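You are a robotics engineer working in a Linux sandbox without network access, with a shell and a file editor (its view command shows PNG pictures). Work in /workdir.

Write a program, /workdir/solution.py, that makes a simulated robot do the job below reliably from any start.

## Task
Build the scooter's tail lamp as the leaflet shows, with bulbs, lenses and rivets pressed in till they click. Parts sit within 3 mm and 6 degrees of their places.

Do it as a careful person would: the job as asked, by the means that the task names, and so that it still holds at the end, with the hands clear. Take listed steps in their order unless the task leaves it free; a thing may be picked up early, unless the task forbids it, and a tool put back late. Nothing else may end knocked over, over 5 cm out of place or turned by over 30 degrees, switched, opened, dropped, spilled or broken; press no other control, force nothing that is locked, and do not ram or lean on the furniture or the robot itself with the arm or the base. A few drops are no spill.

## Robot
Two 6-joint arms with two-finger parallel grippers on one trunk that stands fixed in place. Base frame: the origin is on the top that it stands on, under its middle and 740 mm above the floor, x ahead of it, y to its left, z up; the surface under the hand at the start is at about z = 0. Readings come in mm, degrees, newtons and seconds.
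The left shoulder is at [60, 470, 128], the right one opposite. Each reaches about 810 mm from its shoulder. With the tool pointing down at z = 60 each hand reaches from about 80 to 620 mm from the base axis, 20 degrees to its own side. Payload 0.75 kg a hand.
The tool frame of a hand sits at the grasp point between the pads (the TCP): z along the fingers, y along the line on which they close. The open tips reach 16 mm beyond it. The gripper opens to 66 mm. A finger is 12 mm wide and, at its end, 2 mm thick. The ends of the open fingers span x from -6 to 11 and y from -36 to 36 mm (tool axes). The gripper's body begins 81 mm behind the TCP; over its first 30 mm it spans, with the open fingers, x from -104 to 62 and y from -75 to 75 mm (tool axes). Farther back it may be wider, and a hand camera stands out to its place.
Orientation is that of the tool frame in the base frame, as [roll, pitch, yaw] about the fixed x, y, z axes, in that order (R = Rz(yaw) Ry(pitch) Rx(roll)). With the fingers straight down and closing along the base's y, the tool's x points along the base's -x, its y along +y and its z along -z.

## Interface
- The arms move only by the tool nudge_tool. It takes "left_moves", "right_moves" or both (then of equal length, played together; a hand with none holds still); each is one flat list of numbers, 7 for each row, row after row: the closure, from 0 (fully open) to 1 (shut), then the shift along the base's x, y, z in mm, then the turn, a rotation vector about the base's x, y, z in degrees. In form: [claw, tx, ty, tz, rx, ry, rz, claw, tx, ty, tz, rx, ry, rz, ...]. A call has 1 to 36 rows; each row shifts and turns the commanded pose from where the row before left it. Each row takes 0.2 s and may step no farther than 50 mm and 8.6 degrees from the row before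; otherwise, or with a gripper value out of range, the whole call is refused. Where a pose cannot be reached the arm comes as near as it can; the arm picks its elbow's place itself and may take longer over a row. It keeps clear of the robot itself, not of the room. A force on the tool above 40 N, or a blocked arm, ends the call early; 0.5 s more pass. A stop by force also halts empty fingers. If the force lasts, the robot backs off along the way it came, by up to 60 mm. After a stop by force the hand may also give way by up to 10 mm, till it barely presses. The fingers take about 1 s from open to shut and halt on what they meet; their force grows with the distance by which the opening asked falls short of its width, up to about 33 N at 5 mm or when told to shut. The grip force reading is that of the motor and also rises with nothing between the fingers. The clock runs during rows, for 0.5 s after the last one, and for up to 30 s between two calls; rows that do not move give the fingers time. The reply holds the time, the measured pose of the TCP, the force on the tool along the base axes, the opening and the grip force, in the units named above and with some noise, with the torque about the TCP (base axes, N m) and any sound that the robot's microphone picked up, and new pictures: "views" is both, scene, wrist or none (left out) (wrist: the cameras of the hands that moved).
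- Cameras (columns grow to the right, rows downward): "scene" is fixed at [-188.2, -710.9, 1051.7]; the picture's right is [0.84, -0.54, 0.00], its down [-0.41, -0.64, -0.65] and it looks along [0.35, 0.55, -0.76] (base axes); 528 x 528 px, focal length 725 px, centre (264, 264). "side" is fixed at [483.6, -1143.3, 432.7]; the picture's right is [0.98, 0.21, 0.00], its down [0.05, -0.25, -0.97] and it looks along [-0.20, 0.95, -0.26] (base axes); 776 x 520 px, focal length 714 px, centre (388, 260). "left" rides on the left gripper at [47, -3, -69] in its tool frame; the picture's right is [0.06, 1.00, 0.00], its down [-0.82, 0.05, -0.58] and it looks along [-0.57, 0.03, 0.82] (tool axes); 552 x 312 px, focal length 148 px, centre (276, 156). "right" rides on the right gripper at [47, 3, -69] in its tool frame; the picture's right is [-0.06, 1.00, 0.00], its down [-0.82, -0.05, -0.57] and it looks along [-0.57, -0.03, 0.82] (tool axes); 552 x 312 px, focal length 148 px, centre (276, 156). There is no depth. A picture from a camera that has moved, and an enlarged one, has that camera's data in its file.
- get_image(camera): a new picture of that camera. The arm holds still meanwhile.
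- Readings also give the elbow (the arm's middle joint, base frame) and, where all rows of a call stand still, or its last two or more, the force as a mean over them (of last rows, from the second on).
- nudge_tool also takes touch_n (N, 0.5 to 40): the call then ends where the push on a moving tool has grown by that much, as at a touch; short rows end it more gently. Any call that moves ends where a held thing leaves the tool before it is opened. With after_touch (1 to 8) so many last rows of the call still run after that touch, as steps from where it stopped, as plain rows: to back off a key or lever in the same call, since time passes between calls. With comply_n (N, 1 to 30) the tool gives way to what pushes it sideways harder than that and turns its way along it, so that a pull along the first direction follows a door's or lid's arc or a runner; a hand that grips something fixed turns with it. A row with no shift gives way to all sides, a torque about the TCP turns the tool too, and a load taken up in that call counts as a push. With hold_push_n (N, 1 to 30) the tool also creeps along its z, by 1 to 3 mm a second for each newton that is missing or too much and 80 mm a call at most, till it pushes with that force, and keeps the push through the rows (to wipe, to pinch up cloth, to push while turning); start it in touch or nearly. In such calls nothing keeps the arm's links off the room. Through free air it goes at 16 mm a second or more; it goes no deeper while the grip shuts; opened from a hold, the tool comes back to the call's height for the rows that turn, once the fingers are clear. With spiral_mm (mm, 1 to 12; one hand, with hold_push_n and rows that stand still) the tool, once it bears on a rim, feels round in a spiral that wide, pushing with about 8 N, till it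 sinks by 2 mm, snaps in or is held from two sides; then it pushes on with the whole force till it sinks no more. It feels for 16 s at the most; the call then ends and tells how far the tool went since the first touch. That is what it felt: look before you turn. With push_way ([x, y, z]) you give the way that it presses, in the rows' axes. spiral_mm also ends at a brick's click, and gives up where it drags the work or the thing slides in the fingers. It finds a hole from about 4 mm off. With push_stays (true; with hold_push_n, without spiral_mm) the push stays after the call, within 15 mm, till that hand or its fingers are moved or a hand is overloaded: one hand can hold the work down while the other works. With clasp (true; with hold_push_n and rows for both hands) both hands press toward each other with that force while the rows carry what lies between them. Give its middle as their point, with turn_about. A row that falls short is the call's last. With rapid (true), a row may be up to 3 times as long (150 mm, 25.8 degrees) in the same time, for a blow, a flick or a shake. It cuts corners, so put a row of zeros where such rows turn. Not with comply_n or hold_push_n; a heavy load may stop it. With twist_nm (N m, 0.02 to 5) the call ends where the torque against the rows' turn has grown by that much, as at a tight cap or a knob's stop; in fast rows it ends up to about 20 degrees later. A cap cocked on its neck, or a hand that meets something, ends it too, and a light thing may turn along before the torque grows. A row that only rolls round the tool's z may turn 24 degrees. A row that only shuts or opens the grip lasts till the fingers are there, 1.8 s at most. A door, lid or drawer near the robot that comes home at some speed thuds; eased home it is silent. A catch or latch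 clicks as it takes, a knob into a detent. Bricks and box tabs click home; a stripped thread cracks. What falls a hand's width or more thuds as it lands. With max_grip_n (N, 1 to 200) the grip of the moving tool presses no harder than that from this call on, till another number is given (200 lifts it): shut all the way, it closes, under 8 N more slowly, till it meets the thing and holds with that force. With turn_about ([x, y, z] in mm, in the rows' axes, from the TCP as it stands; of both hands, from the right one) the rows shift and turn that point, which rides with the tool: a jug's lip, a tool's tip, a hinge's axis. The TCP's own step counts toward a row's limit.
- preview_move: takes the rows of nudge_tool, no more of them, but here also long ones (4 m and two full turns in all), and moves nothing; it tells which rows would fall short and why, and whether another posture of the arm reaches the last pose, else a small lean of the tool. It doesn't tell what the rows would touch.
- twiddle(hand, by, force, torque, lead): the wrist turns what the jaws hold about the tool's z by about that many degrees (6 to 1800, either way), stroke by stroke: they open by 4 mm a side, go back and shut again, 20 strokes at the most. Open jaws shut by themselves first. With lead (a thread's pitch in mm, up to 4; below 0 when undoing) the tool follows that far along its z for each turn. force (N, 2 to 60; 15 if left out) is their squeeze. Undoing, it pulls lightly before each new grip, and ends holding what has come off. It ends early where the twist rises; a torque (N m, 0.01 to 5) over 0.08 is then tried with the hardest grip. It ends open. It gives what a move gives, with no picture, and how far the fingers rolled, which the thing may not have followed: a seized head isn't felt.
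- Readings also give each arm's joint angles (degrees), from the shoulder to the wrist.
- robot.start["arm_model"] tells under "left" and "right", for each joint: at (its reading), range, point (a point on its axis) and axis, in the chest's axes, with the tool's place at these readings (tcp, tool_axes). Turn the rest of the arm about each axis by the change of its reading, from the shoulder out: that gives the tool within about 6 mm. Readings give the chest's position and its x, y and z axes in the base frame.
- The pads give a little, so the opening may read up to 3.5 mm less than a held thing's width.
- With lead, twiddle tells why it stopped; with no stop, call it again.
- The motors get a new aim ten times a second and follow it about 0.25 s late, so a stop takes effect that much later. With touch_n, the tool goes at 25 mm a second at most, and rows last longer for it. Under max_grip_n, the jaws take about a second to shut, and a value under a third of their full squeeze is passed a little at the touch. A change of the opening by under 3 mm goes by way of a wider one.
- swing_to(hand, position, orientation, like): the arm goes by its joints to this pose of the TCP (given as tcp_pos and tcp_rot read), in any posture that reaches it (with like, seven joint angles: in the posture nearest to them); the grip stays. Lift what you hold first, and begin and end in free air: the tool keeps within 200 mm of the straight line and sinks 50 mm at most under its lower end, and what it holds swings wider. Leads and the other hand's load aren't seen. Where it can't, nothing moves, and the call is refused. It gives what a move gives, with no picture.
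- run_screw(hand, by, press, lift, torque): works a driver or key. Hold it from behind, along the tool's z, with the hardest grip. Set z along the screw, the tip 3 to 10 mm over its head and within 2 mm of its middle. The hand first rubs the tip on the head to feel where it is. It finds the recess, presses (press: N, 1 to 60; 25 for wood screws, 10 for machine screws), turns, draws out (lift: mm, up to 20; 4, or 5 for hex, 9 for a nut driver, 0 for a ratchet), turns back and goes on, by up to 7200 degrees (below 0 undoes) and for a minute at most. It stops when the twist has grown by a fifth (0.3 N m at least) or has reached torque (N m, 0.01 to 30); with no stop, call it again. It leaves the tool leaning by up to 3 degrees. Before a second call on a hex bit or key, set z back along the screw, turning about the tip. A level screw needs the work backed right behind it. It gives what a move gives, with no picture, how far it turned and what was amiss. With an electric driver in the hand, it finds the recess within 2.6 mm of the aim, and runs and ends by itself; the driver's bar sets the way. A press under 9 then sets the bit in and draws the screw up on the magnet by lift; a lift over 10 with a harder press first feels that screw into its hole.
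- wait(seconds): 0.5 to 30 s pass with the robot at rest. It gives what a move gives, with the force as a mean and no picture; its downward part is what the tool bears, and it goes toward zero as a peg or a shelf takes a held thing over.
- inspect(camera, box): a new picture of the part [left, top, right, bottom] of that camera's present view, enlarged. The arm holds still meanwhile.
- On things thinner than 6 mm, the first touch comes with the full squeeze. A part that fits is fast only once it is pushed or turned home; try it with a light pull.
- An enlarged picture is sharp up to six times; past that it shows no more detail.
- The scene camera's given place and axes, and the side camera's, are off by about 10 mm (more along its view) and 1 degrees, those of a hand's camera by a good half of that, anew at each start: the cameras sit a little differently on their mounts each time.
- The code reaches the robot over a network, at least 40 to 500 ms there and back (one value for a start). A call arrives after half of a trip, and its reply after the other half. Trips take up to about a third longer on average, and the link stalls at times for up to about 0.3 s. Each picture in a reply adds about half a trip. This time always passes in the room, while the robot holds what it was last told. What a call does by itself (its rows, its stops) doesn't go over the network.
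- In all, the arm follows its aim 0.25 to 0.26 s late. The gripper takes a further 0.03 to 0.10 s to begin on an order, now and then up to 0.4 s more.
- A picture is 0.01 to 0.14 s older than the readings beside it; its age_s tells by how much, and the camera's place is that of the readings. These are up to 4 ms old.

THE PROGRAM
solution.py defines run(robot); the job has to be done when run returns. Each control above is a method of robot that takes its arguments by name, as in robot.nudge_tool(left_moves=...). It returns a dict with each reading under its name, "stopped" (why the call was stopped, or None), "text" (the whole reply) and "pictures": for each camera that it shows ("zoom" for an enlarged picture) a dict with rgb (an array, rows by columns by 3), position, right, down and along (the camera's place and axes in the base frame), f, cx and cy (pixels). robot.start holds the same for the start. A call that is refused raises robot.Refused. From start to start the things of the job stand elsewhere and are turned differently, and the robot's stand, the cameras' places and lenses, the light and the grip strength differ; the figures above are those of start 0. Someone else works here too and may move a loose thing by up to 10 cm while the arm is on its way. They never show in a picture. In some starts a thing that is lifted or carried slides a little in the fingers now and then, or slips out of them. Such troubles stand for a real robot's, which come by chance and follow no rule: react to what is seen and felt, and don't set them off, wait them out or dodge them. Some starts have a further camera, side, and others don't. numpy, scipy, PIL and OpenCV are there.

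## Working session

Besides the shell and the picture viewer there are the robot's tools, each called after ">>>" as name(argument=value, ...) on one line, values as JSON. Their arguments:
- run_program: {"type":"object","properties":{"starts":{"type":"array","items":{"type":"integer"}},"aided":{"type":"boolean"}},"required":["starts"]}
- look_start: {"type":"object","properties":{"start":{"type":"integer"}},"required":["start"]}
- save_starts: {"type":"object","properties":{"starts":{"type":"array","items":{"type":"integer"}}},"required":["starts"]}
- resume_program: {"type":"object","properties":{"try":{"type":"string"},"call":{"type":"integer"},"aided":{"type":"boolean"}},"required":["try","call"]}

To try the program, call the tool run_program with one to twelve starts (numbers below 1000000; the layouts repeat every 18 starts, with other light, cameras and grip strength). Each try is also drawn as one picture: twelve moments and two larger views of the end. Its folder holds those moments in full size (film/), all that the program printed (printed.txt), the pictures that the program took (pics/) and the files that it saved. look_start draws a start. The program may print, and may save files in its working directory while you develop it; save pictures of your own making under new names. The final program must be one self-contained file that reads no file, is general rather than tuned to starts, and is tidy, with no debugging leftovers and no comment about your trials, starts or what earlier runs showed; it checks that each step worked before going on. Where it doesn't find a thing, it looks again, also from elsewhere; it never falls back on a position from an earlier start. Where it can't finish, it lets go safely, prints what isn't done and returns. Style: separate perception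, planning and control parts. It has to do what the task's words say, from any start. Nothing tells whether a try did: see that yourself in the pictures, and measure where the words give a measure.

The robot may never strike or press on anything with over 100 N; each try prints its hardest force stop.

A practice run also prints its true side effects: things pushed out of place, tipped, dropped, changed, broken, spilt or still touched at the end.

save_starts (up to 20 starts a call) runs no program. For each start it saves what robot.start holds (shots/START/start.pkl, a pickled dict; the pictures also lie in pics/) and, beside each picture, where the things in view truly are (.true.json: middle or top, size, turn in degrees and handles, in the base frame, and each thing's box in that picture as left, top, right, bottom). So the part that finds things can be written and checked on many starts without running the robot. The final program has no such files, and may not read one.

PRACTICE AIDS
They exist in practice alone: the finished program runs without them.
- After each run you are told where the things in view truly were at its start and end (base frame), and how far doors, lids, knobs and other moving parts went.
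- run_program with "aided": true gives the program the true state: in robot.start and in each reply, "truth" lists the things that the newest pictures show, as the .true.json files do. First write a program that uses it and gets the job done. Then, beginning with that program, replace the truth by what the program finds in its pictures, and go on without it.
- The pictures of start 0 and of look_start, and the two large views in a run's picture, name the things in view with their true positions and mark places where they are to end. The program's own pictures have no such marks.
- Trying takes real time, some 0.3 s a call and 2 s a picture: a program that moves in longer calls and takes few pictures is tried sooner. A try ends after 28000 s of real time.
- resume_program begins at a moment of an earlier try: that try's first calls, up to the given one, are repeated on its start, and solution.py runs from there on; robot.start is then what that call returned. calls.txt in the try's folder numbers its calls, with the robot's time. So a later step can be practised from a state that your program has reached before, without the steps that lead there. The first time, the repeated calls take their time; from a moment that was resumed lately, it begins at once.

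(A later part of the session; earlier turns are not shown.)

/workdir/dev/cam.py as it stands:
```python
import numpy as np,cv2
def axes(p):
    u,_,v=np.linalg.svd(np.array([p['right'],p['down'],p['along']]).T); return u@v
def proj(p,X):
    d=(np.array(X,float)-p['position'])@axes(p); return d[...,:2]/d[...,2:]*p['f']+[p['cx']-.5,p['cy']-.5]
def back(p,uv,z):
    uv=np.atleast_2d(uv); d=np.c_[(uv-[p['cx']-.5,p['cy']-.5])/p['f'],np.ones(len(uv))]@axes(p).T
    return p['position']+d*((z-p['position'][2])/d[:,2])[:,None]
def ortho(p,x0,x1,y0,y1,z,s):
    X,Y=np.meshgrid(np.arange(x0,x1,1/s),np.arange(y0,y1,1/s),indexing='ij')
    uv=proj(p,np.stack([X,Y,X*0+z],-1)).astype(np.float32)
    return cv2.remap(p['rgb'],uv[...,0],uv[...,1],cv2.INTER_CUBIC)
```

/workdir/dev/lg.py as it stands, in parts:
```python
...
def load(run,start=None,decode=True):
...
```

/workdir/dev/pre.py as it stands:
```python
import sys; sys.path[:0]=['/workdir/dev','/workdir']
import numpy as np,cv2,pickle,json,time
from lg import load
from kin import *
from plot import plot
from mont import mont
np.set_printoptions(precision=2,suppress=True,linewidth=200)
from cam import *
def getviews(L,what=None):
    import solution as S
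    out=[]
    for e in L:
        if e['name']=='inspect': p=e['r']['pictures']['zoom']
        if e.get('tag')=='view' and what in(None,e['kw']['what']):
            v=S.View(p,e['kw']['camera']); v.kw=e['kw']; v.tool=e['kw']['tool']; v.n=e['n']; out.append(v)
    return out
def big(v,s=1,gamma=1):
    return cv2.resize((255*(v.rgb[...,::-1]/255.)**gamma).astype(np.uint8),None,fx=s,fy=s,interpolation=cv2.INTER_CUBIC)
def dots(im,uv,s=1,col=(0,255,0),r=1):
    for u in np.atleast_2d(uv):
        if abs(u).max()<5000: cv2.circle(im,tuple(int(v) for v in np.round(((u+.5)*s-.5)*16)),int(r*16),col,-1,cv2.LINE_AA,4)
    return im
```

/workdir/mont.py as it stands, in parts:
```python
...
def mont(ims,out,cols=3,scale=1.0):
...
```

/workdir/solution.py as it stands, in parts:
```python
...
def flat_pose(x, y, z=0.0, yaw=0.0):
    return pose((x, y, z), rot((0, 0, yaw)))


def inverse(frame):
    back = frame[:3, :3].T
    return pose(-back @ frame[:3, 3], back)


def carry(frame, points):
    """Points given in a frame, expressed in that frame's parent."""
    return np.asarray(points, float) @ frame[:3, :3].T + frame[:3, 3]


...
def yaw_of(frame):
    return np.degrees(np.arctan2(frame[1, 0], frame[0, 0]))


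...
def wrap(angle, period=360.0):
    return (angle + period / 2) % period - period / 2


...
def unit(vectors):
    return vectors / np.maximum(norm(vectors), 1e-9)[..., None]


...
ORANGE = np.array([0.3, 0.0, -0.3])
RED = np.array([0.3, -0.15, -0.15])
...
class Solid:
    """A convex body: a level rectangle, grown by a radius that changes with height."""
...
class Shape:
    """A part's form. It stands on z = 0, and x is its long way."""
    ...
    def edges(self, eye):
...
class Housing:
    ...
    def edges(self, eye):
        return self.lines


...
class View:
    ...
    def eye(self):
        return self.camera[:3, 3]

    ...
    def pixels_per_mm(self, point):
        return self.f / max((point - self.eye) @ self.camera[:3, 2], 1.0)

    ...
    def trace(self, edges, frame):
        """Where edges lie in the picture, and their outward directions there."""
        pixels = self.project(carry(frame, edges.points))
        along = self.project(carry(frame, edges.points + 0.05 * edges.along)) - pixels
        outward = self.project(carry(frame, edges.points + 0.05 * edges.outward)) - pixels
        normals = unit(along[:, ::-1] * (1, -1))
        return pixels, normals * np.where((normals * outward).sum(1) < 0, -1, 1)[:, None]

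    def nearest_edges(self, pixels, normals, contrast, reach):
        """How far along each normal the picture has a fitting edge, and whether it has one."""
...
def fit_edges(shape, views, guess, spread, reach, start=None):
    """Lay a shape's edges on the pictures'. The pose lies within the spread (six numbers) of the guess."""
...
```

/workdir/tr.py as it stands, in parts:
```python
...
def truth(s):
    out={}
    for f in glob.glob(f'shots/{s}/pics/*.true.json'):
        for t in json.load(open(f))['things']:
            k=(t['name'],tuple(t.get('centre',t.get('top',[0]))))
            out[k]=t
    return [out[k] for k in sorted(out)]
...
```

```bash
cd /workdir && cat dev/sfit.py; cat dev/e4b.py; cat tr.py; cat py; cat dev/ed.py; cat mont.py; cat dev/plot.py | head -30; ls shots/0 shots/0/pics start0/pics
```

```text
from pre import *
from solution import *
from scipy.spatial import cKDTree
L=load(7); V=getviews(L,'part')
def dome(r,z0,z1,rt,p=2,n=6):
    t=np.linspace(0,np.pi/2,n+1); return [(rt+(r-rt)*max(np.cos(a),0)**(2/p),z0+(z1-z0)*np.sin(a)**(2/p)) for a in t]
M={'long reflector':(lambda r,a,b,h,f,H,w:Reflector(r,(a-r,b-r),(-20,20),h,f,H,w),[12,42,18,11.8,1.5,20,1.2]),
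'round reflector':(lambda r,h,f,H,w:Reflector(r,(0,0),(0,),h,f,H,w),[18,9.3,1.5,20,1.2]),
'clear stop bulb':(lambda r0,z0,r,z1,z2,r3,z3,r4,z5,a,b:Bulb([(r0,z0),(r,z1),(r,z2),(r3,z3),(r4,z5-1.3),(2,z5)],(a,b),ANY,BRIGHT),[8,10,10,14,31,8,37,5,41,7.5,2.2]),
'orange indicator bulb':(lambda r0,z0,r,z1,z2,r3,z3,r4,z5,a,b:Bulb([(r0,z0),(r,z1),(r,z2),(r3,z3),(r4,z5-1),(1.5,z5)],(a,b),ORANGE,np.array([.5,0,0])),[6,9,7.5,12,29,6,34,3.8,37,4.7,1.9]),
'push rivet':(Rivet,[8,14,22.5,24,6.5,3.75,2.8]),
'black lamp surround':(Surround,[28.3,14,4,23.8,17.8,47.8,4.2]),
'red lens':(lambda r,a,b,z0,z1,rt,p:Shape(Solid([(r,0)]+dome(r,z0,z1,rt,p),(a-r,b-r),contrast=RED)),[17,47,23,32,48,2,2]),
'orange lens':(lambda r,z0,z1,rt,p:Shape(Solid([(r,0)]+dome(r,z0,z1,rt,p),contrast=ORANGE)),[23,32,48,3,2])}
ims=[]
for name,(mk,x0) in M.items():
    W=[v for v in V if v.kw['truth']['name']==name]; t=W[0].kw['truth']; x0=np.array(x0,float); x=x0.copy(); F=flat_pose(*t['centre'][:2],0,t['yaw'])
    rnd=name in('round reflector','push rivet','orange lens')
    for it in range(6):
        sh=mk(*x); f=fit_edges(sh,W,flat_pose(*F[:3,3],yaw_of(F)),(2,2,1,.01,.01,.01 if rnd else 3),2); F=f.frame
        Fs=[fit_edges(sh,[v],F,(.05,.05,.05,.01,.01,.01),1).frame for v in W]; obs=[]
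        for v,G in zip(W,Fs):
            e=sh.edges(carry(inverse(G),v.eye)); px,n=v.trace(e,G); o,ok=v.nearest_edges(px,n,e.contrast,max(2,v.pixels_per_mm(G[:3,3])*(1.2 if it<3 else .5))); obs.append(np.c_[px+n*o[:,None],n*10][ok])
        def res(y):
            s=mk(*y); out=[(y-x0)*.15]
            for v,G,o in zip(W,Fs,obs):
                px,n=v.trace(s.edges(carry(inverse(G),v.eye)),G); k=cKDTree(np.c_[px,n*10]).query(o)[1]; out.append(((o[:,:2]-px[k])*unit(n[k]+o[:,2:]/10)).sum(1))
            return np.concatenate(out)
        x=least_squares(res,x,jac=lambda y:np.array([(res(y+d)-res(y-d))/.1 for d in np.eye(len(y))*.05]).T,loss='cauchy',f_scale=.7,max_nfev=8).x
    print(name,x,'pose',F[:3,3]-[*t['centre'][:2],0],round(wrap(yaw_of(F)-t['yaw']),1),round(f.support,2))
    for v,G in list(zip(W,Fs))[-2:]:
        if name!='black lamp surround' and 'bulb' not in name and 'lens' not in name and v is not W[-1]: continue
        if 'lens' in name and v is W[-1]: continue
        ims.append(dots(big(v),v.trace(mk(*x).edges(carry(inverse(G),v.eye)),G)[0],r=.8)[::-1,::-1])
mont(ims,'v/a.png',3)
def run(robot):
    robot=Rec(robot); arms=L,R=[Arm(robot,s) for s in('left','right')]; cams=CL,CR=[HandCamera(robot,a) for a in arms]
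    cal=calibrate(robot,arms,cams)
    T={}
    for t in robot.start['truth']: T.setdefault(t['name'],[]).append(t)
    def shots(a,c,t,yaws,near=110):
        p=np.array(t['centre']); box=carry(flat_pose(*p,t['yaw']),np.array([(i,j,k) for i in(-.5,.5) for j in(-.5,.5) for k in(-.5,.5)])*t['size'])
        for yaw,lean,back,z in yaws:
            Q=hand_rotation(yaw,lean); G=pose(np.r_[p[:2],z]-rot((0,0,yaw))[:,0]*back,Q)
            if a.links.margin(G)<0: print('skip',t['name'],yaw); continue
            a.move(shifted(a.tool,UP*30),shifted(G,UP*30),G); nv(robot,'part',c.look(box,2),truth=t)
    shots(R,CR,T['long reflector'][0],[(0,0,-47,80),(0,25,70,75),(75,25,90,75)])
    shots(R,CR,T['round reflector'][0],[(90,0,-47,80),(90,25,70,75)])
    shots(R,CR,T['clear stop bulb'][1],[(127,25,80,70),(217,25,80,70),(170,10,10,70)])
    shots(R,CR,T['orange indicator bulb'][0],[(131,15,70,70),(221,25,80,70),(170,10,10,70)])
    shots(R,CR,T['push rivet'][1],[(20,25,80,55),(20,0,-30,60)])
    shots(R,CR,T['black lamp surround'][0],[(60,25,10,170),(20,30,90,110)])
    R.move(shifted(R.tool,UP*50),pose([280,-330,240],hand_rotation(20)))
    shots(L,CL,T['red lens'][0],[(-68,25,110,75),(22,25,110,85),(-68,5,-40,110)])
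    shots(L,CL,T['orange lens'][0],[(-60,25,110,70),(-60,0,-47,100)])
    L.move(shifted(L.tool,UP*80),pose([300,110,190],hand_rotation(-90,45)))
    X=np.array([300,-90,150.])
    for yaw,claws in((90,(0,.15,.3,.45,.6,.7,.8,.9,1)),(0,(1,))):
        R.move(pose(X,hand_rotation(yaw)))
        for c in claws:
            R.claw=c; r=R.follow([R.motors+R.offsets],rest=4); print(c,R.width,r['right_gripper_force'])
            if c in(0,1): nv(robot,'hand',CL.look(np.array([X+UP*10]),30),T=R.tool,w=R.width)
            if c==claws[0]: nv(robot,'hand',CL.look(np.array([X,X+UP*230]),20),T=R.tool,w=R.width)
            if c in(0,.45): nv(robot,'own',CR.look_at_box([138,70,414,226]),w=R.width)
import json,glob
def truth(s):
    out={}
    for f in glob.glob(f'shots/{s}/pics/*.true.json'):
        for t in json.load(open(f))['things']:
            k=(t['name'],tuple(t.get('centre',t.get('top',[0]))))
            out[k]=t
    return [out[k] for k in sorted(out)]
if __name__=='__main__':
  for s in range(18):
    print(s,'; '.join(f"{''.join(w[:3] for w in t['name'].split())} {int(t['centre'][0])},{int(t['centre'][1])}@{int(t['yaw'])}"+(f" T{t['tilt']}" if t['tilt'] else '') for t in truth(s)))
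#!/bin/bash
cd /workdir; OMP_NUM_THREADS=1 OPENBLAS_NUM_THREADS=1 PYTHONPATH=$PYTHONPATH:/workdir/dev exec python3 "$@"
import glob
def rep(old,new,f=None):
    hits=[g for g in ([f] if f else sorted(glob.glob('/workdir/src/*.py'))) if old in open(g).read()]
    assert len(hits)==1,(hits,old[:70])
    s=open(hits[0]).read(); assert s.count(old)==1,(s.count(old),old[:70]); open(hits[0],'w').write(s.replace(old,new))
def between(a,b,new):
    hits=[g for g in sorted(glob.glob('/workdir/src/*.py')) if a in open(g).read()]
    assert len(hits)==1,(hits,a)
    s=open(hits[0]).read(); assert s.count(a)==1,a; i=s.index(a); j=s.index(b,i+len(a)) if b else len(s); open(hits[0],'w').write(s[:i]+new+s[j:])
import sys,cv2,numpy as np
def mont(ims,out,cols=3,scale=1.0):
    ims=[cv2.imread(i) if isinstance(i,str) else i for i in ims]
    if scale!=1: ims=[cv2.resize(i,None,fx=scale,fy=scale,interpolation=cv2.INTER_AREA if scale<1 else cv2.INTER_CUBIC) for i in ims]
    h=max(i.shape[0] for i in ims);w=max(i.shape[1] for i in ims)
    cols=min(cols,len(ims))
    rows=(len(ims)+cols-1)//cols
    M=np.zeros((rows*h,cols*w,3),np.uint8)
    for k,i in enumerate(ims): M[k//cols*h:k//cols*h+i.shape[0],k%cols*w:k%cols*w+i.shape[1]]=i
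    cv2.imwrite(out,M)
if __name__=='__main__':
    mont(sys.argv[4:],sys.argv[1],int(sys.argv[2]),float(sys.argv[3]))
import numpy as np,cv2
COL=[(255,0,0),(0,0,255),(0,150,0),(200,0,200),(0,160,200),(0,0,0)]
def plot(panels,out,w=1400,h=150,cols=1,line=True):
    ims=[]
    for name,series in panels:
        im=np.full((h,w,3),255,np.uint8)
        series=[(np.arange(len(s)),np.array(s)) if not isinstance(s,tuple) else (np.array(s[0]),np.array(s[1])) for s in series]
        X=np.concatenate([s[0] for s in series]);Y=np.concatenate([s[1] for s in series])
        lo,hi=np.nanmin(Y),np.nanmax(Y)+1e-9; x0,x1=X.min(),X.max()+1e-9
        if lo<0<hi: y=int(h-8-(0-lo)/(hi-lo)*(h-16)); cv2.line(im,(0,y),(w,y),(200,200,200))
        for (x,y),c in zip(series,COL*5):
            ok=np.isfinite(y)
            P=np.c_[10+(x[ok]-x0)/(x1-x0)*(w-20),h-8-(y[ok]-lo)/(hi-lo)*(h-16)].astype(np.int32)
            if line: cv2.polylines(im,[P],False,c,1,cv2.LINE_AA)
            for p in P: cv2.circle(im,tuple(int(v) for v in p),2,c,-1)
        cv2.putText(im,f'{name} y[{lo:.2f},{hi:.2f}] x[{x0:.1f},{x1:.1f}]',(5,14),0,0.45,(0,0,0),1,cv2.LINE_AA); im[-1]=0; im[:,-1]=0
        ims.append(im)
    while len(ims)%cols: ims.append(ims[0]*0)
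    cv2.imwrite(out,np.vstack([np.hstack(ims[i:i+cols]) for i in range(0,len(ims),cols)]))
shots/0:
pics
start.pkl

shots/0/pics:
000_left.json
000_left.png
000_left.true.json
000_right.json
000_right.png
000_right.true.json
000_scene.json
000_scene.png
000_scene.true.json
000_side.json
000_side.png
000_side.true.json

start0/pics:
000_left.json
000_left.png
000_right.json
000_right.png
000_scene.json
000_scene.png
000_side.json
000_side.png
```

View /workdir/start0/pics/000_scene.png

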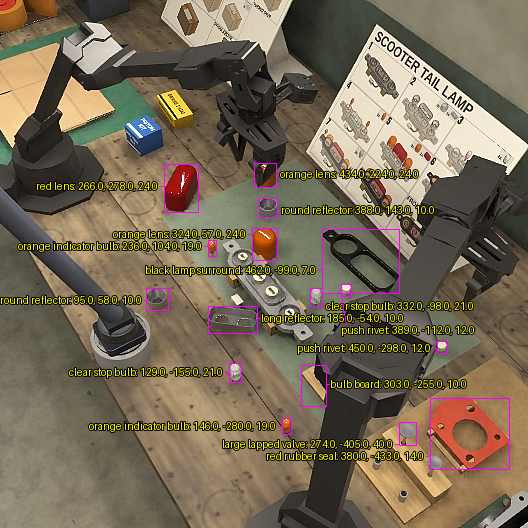

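```bash
cd /workdir && cat > dev/sfit2.py <<'EOF'
from pre import *
from solution import *
from scipy.spatial import cKDTree
L=load(7); V=getviews(L,'part')
def dome(r,z0,z1,rt,n=6):
    t=np.linspace(0,np.pi/2,n+1); return [(rt+(r-rt)*np.cos(a),z0+(z1-z0)*np.sin(a)) for a in t]
M={
'black lamp surround':(Surround,[28.3,14,4,23.8,17.8,47.8,4.2]),
'red lens':(lambda r,a,b,z0,z1,rt:Shape(Solid([(r,0)]+dome(r,z0,z1,abs(rt)+.1),(a-r,b-r),contrast=RED)),[17,47,23,32,48,2]),
'orange lens':(lambda r,z0,z1,rt:Shape(Solid([(r,0)]+dome(r,z0,z1,abs(rt)+.1),contrast=ORANGE)),[23,32,48,5])}
ims=[]
for name,(mk,x0) in M.items():
    W=[v for v in V if v.kw['truth']['name']==name]; t=W[0].kw['truth']; x0=np.array(x0,float); x=x0.copy(); F=flat_pose(t['centre'][0]+3.5,t['centre'][1],0,t['yaw'])
    rnd=name in('round reflector','push rivet','orange lens')
    for it in range(7):
        sh=mk(*x); f=fit_edges(sh,W,flat_pose(*F[:3,3],yaw_of(F)),(4,4,.5,.01,.01,.01 if rnd else 3),5 if it<2 else 2); F=f.frame
        if it==0: continue
        Fs=[fit_edges(sh,[v],F,(.05,.05,.05,.01,.01,.01),1).frame for v in W]; obs=[]
        for v,G in zip(W,Fs):
            e=sh.edges(carry(inverse(G),v.eye)); px,n=v.trace(e,G); o,ok=v.nearest_edges(px,n,e.contrast,max(2,v.pixels_per_mm(G[:3,3])*(2 if it<4 else .7))); obs.append(np.c_[px+n*o[:,None],n*10][ok])
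        def res(y):
            s=mk(*y); out=[(y-x0)*.15]
            for v,G,o in zip(W,Fs,obs):
                px,n=v.trace(s.edges(carry(inverse(G),v.eye)),G); k=cKDTree(np.c_[px,n*10]).query(o)[1]; out.append(((o[:,:2]-px[k])*unit(n[k]+o[:,2:]/10)).sum(1))
            return np.concatenate(out)
        x=least_squares(res,x,jac=lambda y:np.array([(res(y+d)-res(y-d))/.1 for d in np.eye(len(y))*.05]).T,loss='cauchy',f_scale=.7,max_nfev=8).x
    print(name,x,'pose',F[:3,3]-[*t['centre'][:2],0],round(wrap(yaw_of(F)-t['yaw']),1),round(f.support,2))
    for v,G in list(zip(W,Fs))[:2]:
        ims.append(dots(big(v,gamma=.7),v.trace(mk(*x).edges(carry(inverse(G),v.eye)),G)[0],r=.8)[::-1,::-1])
mont(ims,'v/a.png',3)
print('ok')
EOF
./py dev/sfit2.py
```

```text
black lamp surround [28.34 12.77  3.91 24.06 18.27 48.29  4.81] pose [ 4.07 -1.5   0.59] -0.2 0.95
red lens [15.83 46.95 22.51 34.88 47.85  2.08] pose [ 4.5  -0.34  1.13] -0.6 0.54
orange lens [22.96 31.07 45.22 15.05] pose [ 5.69 -0.73  2.96] 0.0 0.82
ok
```

View /workdir/v/a.png

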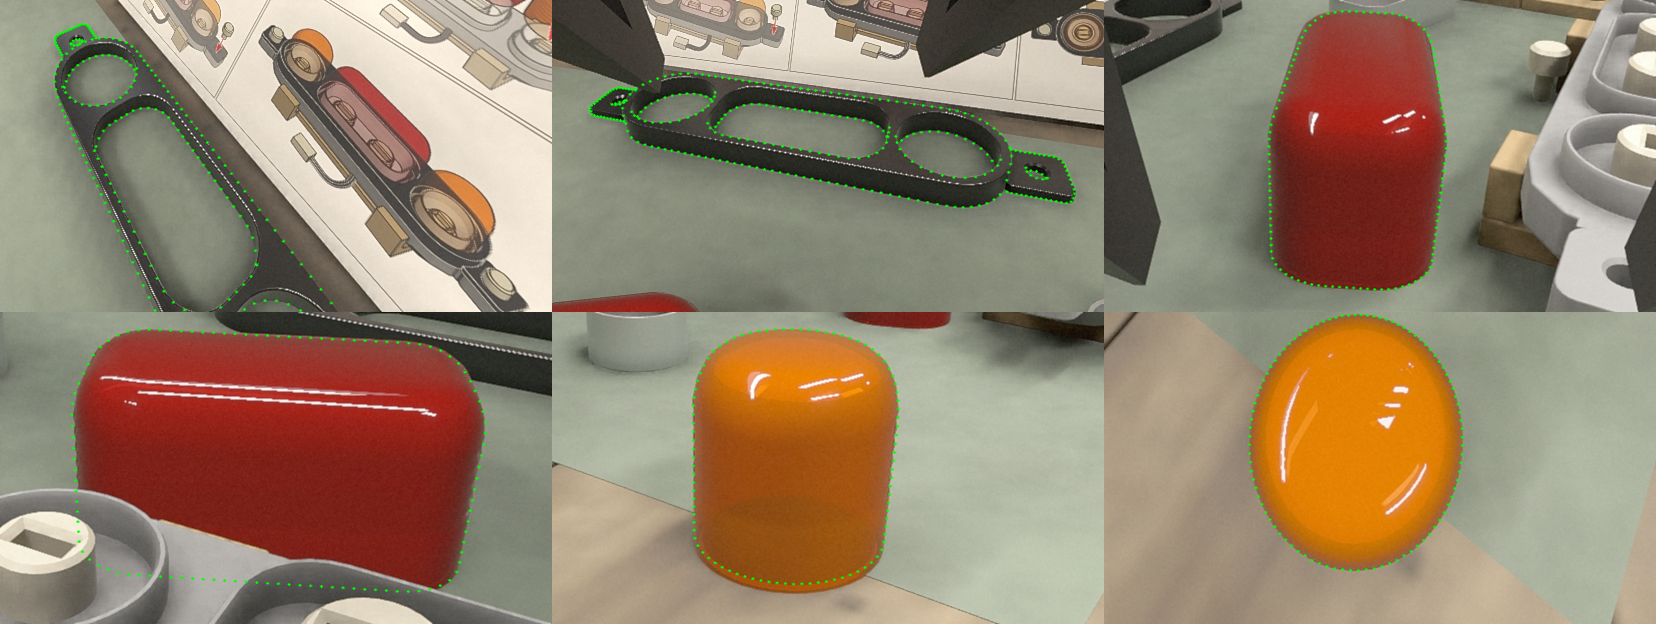

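```bash
cd /workdir && sed -i 's/flat_pose(\*F\[:3,3\],yaw_of(F)),(4,4,.5,/flat_pose(*F[:2,3],0.4,yaw_of(F)),(4,4,.01,/; s/\[23,32,48,5\]/[23,34,48,12]/' dev/sfit2.py && ./py dev/sfit2.py; python3 tr.py | head -18
```

```text
black lamp surround [28.32 12.87  4.02 24.09 18.27 48.33  4.84] pose [ 4.16 -1.45  0.4 ] -0.2 0.94
red lens [16.24 46.78 22.62 35.75 48.15  3.85] pose [ 4.65 -0.5   0.4 ] -0.6 0.59
orange lens [22.95 33.73 47.74 15.13] pose [ 5.7  -0.72  0.4 ] 0.0 0.95
ok
0 blalamsur 462,-99@-86; bulboa 303,-255@-90; clestobul 129,-155@-7; clestobul 332,-98@94; larlapval 274,-405@-90; lonref 185,-54@137; oraindbul 146,-280@-5; oraindbul 236,104@-123; oralen 324,57@53; oralen 434,224@-140; pusriv 389,-112@-4; pusriv 450,-298@-175; redlen 266,278@-140; redrubsea 380,-433@-90; rouref 95,58@16; rouref 388,143@-45
1 blalamsur 493,6@90; bulboa 304,-255@-90; clestobul 120,-148@-143; clestobul 181,38@-15; larlapval 274,-405@-90; lonref 397,-145@-105; oraindbul 156,-300@131; oraindbul 205,-128@-138; oralen 136,160@-66; oralen 270,240@-57; pusriv 305,-80@46; pusriv 456,-287@-27; redlen 343,26@-68; rouref 131,-33@60; rouref 385,161@-62; smalapval 274,-465@-90
2 blalamsur 464,-64@91; bulboa 303,-255@-90; clestobul 107,-159@79; clestobul 445,-242@-115; holdow 225,-405@-90; larlapval 274,-405@-90; lonref 368,-38@77; oraindbul 178,-44@-73; oraindbul 391,-125@56; oralen 303,182@-160; oralen 388,198@-33; pusriv 182,-79@65; pusriv 309,8@52; redlen 432,303@-155; rouref 86,176@-90; rouref 117,26@-58
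3 blalamsur 465,-40@-90; bulboa 303,-255@-90; clestobul 119,-57@83; clestobul 423,-273@-53; holdow 225,-405@-90; larlapval 274,-405@-90; lonref 137,37@3; oraindbul 115,-123@24; oraindbul 290,-346@-34; oralen 143,200@-163; oralen 360,18@-10; pusriv 366,-48@28; pusriv 389,-178@139; redlen 357,165@159; rouref 82,102@162; rouref 329,-100@33
4 blalamsur 449,38@-92; bulboa 303,-205@-90; clestobul 142,-240@-95; clestobul 212,-91@-87; larlapval 274,-355@-90; lonref 111,38@20; oraindbul 119,-135@-173; oraindbul 193,-261@145; oralen 314,-102@-21; oralen 474,396@-49; pusriv 346,103@35; pusriv 424,-162@-112; redlen 328,269@74; rouref 131,187@-24; rouref 332,-17@131; tailamlea 632,-6@-88
5 blalamsur 453,-5@-95; bulboa 304,-205@-90; clestobul 350,4@-179; clestobul 486,-167@87; larlapval 274,-355@-90; lonref 183,-81@-121; oraindbul 113,-51@172; oraindbul 190,-245@100; oralen 330,223@71; oralen 358,139@-114; pusriv 326,-105@142; pusriv 450,-289@-40; redlen 196,123@67; rouref 181,283@70; rouref 362,364@-90; smalapval 274,-415@-90
6 blalamsur 474,-64@-95; bulboa 304,-255@-90; clestobul 146,-110@173; clestobul 195,-332@-107; larlapval 274,-405@-90; lonref 484,-259@104; oraindbul 201,-89@52; oraindbul 306,-163@-94; oralen 174,165@-123; oralen 507,220@52; pusriv 202,-255@-86; pusriv 346,-168@127; redlen 346,-82@84; rouref 211,54@-28; rouref 361,186@61; smalapval 274,-465@-90
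7 blalamsur 456,65@-89; bulboa 303,-255@-90; clestobul 162,-147@49; clestobul 372,-175@89; larlapval 274,-405@-90; lonref 334,123@-119; oraindbul 112,-169@-130; oraindbul 413,-324@106; oralen 154,36@30; oralen 385,336@158; pusriv 224,-145@1; pusriv 426,-185@-143; redlen 347,-18@-174; rouref 154,197@-132; rouref 230,241@-143; tailamlea 611,-88@-91
8 blalamsur 492,-58@-96; bulboa 303,-255@-90; clestobul 132,-72@50; clestobul 426,-335@86; holdow 225,-405@-90; larlapval 274,-405@-90; lonref 175,111@-132; oraindbul 185,-119@5; oraindbul 397,-184@-177; oralen 392,211@-119; oralen 494,146@-2; pusriv 84,-209@100; pusriv 345,-129@-31; redlen 329,76@33; rouref 244,225@-149; rouref 324,180@100
9 blalamsur 465,-40@-90; bulboa 304,-249@-91; clestobul 188,-145@-152; clestobul 306,-3@-89; larlapval 274,-405@-90; lonref 160,-327@-4; oraindbul 278,-235@143; oraindbul 435,-279@65; oralen 302,277@146; oralen 458,155@-138; pusriv 384,-71@134; pusriv 447,-226@15; redlen 321,81@137; redrubsea 380,-433@-90; rouref 146,29@-158; rouref 381,-154@-21
10 blalamsur 463,-83@-92; bulboa 303,-255@-90; clestobul 137,-124@36; clestobul 173,-280@177; holdow 225,-405@-90; larlapval 274,-405@-90; lonref 377,149@12; oraindbul 52,-76@142; oraindbul 350,-27@139; oralen 123,80@156; oralen 305,69@11; pusriv 359,-81@-48; pusriv 438,-300@140; redlen 282,264@-137; rouref 225,72@-17; rouref 455,218@-99
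11 blalamsur 475,-10@-94; bulboa 303,-255@-90; clestobul 140,-65@-19; clestobul 380,-190@34; holdow 225,-405@-90; larlapval 274,-405@-90; lonref 173,50@0; oraindbul 401,-34@36; oraindbul 490,-198@139; oralen 327,312@18; oralen 388,-105@73; pusriv 181,-161@-45; pusriv 363,14@-49; redlen 522,-269@169; rouref 256,238@115; rouref 310,105@13
12 blalamsur 443,-46@94; clestobul 359,-147@-1; clestobul 436,-211@-158; larlapval 274,-405@-90; lonref 332,-66@128; oraindbul 115,-70@106; oraindbul 151,-58@83; oralen 161,173@65; oralen 301,103@18; pusriv 75,-62@-125; pusriv 78,-261@88; redlen 372,203@44; redrubsea 380,-433@-90; rouref 174,29@-46; rouref 227,-154@-172; seares 377,-443@-90
13 blalamsur 470,-23@-95; bulboa 303,-255@-90; clestobul 153,-96@-38; clestobul 417,-321@17; holdow 225,-405@-90; larlapval 274,-405@-90; lonref 358,-67@-34; oraindbul 425,-209@-30; oraindbul 458,-323@-13; oralen 131,155@175; oralen 196,237@-84; pusriv 223,-160@-39; pusriv 270,140@-9; redlen 366,113@101; rouref 195,54@-68; rouref 284,263@93
14 blalamsur 494,27@-94; bulboa 304,-255@-90; clestobul 368,102@112; clestobul 411,-272@-179; larlapval 274,-405@-90; lonref 346,-22@-90; oraindbul 147,-120@83; oraindbul 389,-128@-101; oralen 213,112@-114; oralen 243,296@-8; pusriv 172,-334@-135; pusriv 432,-145@-63; redlen 330,207@115; redrubsea 380,-433@-90; rouref 177,-33@-80; rouref 416,250@66
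15 blalamsur 443,-66@98; bulboa 304,-255@-90; clestobul 65,-334@144; clestobul 288,-170@-161; holdow 225,-405@-90; larlapval 274,-405@-90; lonref 150,-29@-36; oraindbul 191,-215@-111; oraindbul 358,-160@-118; oralen 467,130@9; oralen 579,174@107; pusriv 144,-130@-180; pusriv 471,-342@73; redlen 334,64@-100; rouref 160,105@145; rouref 302,167@19
16 blalamsur 461,-195@96; bulboa 303,-255@-90; clestobul 142,-81@60; clestobul 172,-142@-49; larlapval 274,-405@-90; lonref 340,-71@-4; oraindbul 104,-182@95; oraindbul 129,-290@84; oralen 183,242@155; oralen 412,109@91; pusriv 188,-228@81; pusriv 229,-150@42; redlen 426,197@10; rouref 129,-11@139; rouref 326,260@-18; smalapval 274,-465@-90
17 blalamsur 463,1@-95; bulboa 304,-255@-90; clestobul 179,-81@-40; clestobul 205,-169@-114; larlapval 274,-405@-90; lonref 305,158@-170; oraindbul 336,-170@7; oraindbul 462,-252@-130; oralen 284,251@82; oralen 478,221@-45; pusriv 217,-234@-18; pusriv 390,-31@101; redlen 352,53@-150; rouref 147,161@62; rouref 328,-51@54; tailamlea 630,-49@-86
```

```bash
cd /workdir && python3 -c "
from tr import *
for s in range(18):
  for t in truth(s):
    if ('bulb' in t['name'] and t['name']!='bulb board' or 'rivet' in t['name'] or 'lens' in t['name'] or 'refl' in t['name']) and abs(t['centre'][2]-t['size'][2]/2)>1.1: print(s,t)
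print([t for t in truth(9) if 'board' in t['name'] or 'orange ind' in t['name']])
"; python3 -c "
import cv2
from mont import mont
mont([cv2.resize(cv2.imread('shots/9/pics/000_scene.png'),None,fx=1.5,fy=1.5,interpolation=cv2.INTER_CUBIC),cv2.resize(cv2.imread('shots/9/pics/000_right.png'),None,fx=1.5,fy=1.5,interpolation=cv2.INTER_CUBIC)],'v/a.png',2)"
```

```text
9 {'name': 'orange indicator bulb', 'centre': [278.0, -235.0, 27.0], 'size': [15.0, 15.0, 37.0], 'yaw': 143.0, 'tilt': 0, 'foot_top_z': [8.0, 45.0], 'box': [50, 15, 86, 32]}
[{'name': 'bulb board', 'centre': [304.0, -249.0, 10.0], 'size': [96.0, 157.0, 19.0], 'yaw': -91.0, 'tilt': 0, 'foot_top_z': [0.0, 19.0], 'box': [25, 0, 146, 104]}, {'name': 'orange indicator bulb', 'centre': [278.0, -235.0, 27.0], 'size': [15.0, 15.0, 37.0], 'yaw': 143.0, 'tilt': 0, 'foot_top_z': [8.0, 45.0], 'box': [50, 15, 86, 32]}, {'name': 'orange indicator bulb', 'centre': [435.0, -279.0, 19.0], 'size': [15.0, 15.0, 37.0], 'yaw': 65.0, 'tilt': 0, 'foot_top_z': [0.0, 37.0], 'box': [99, 126, 121, 137]}]
```

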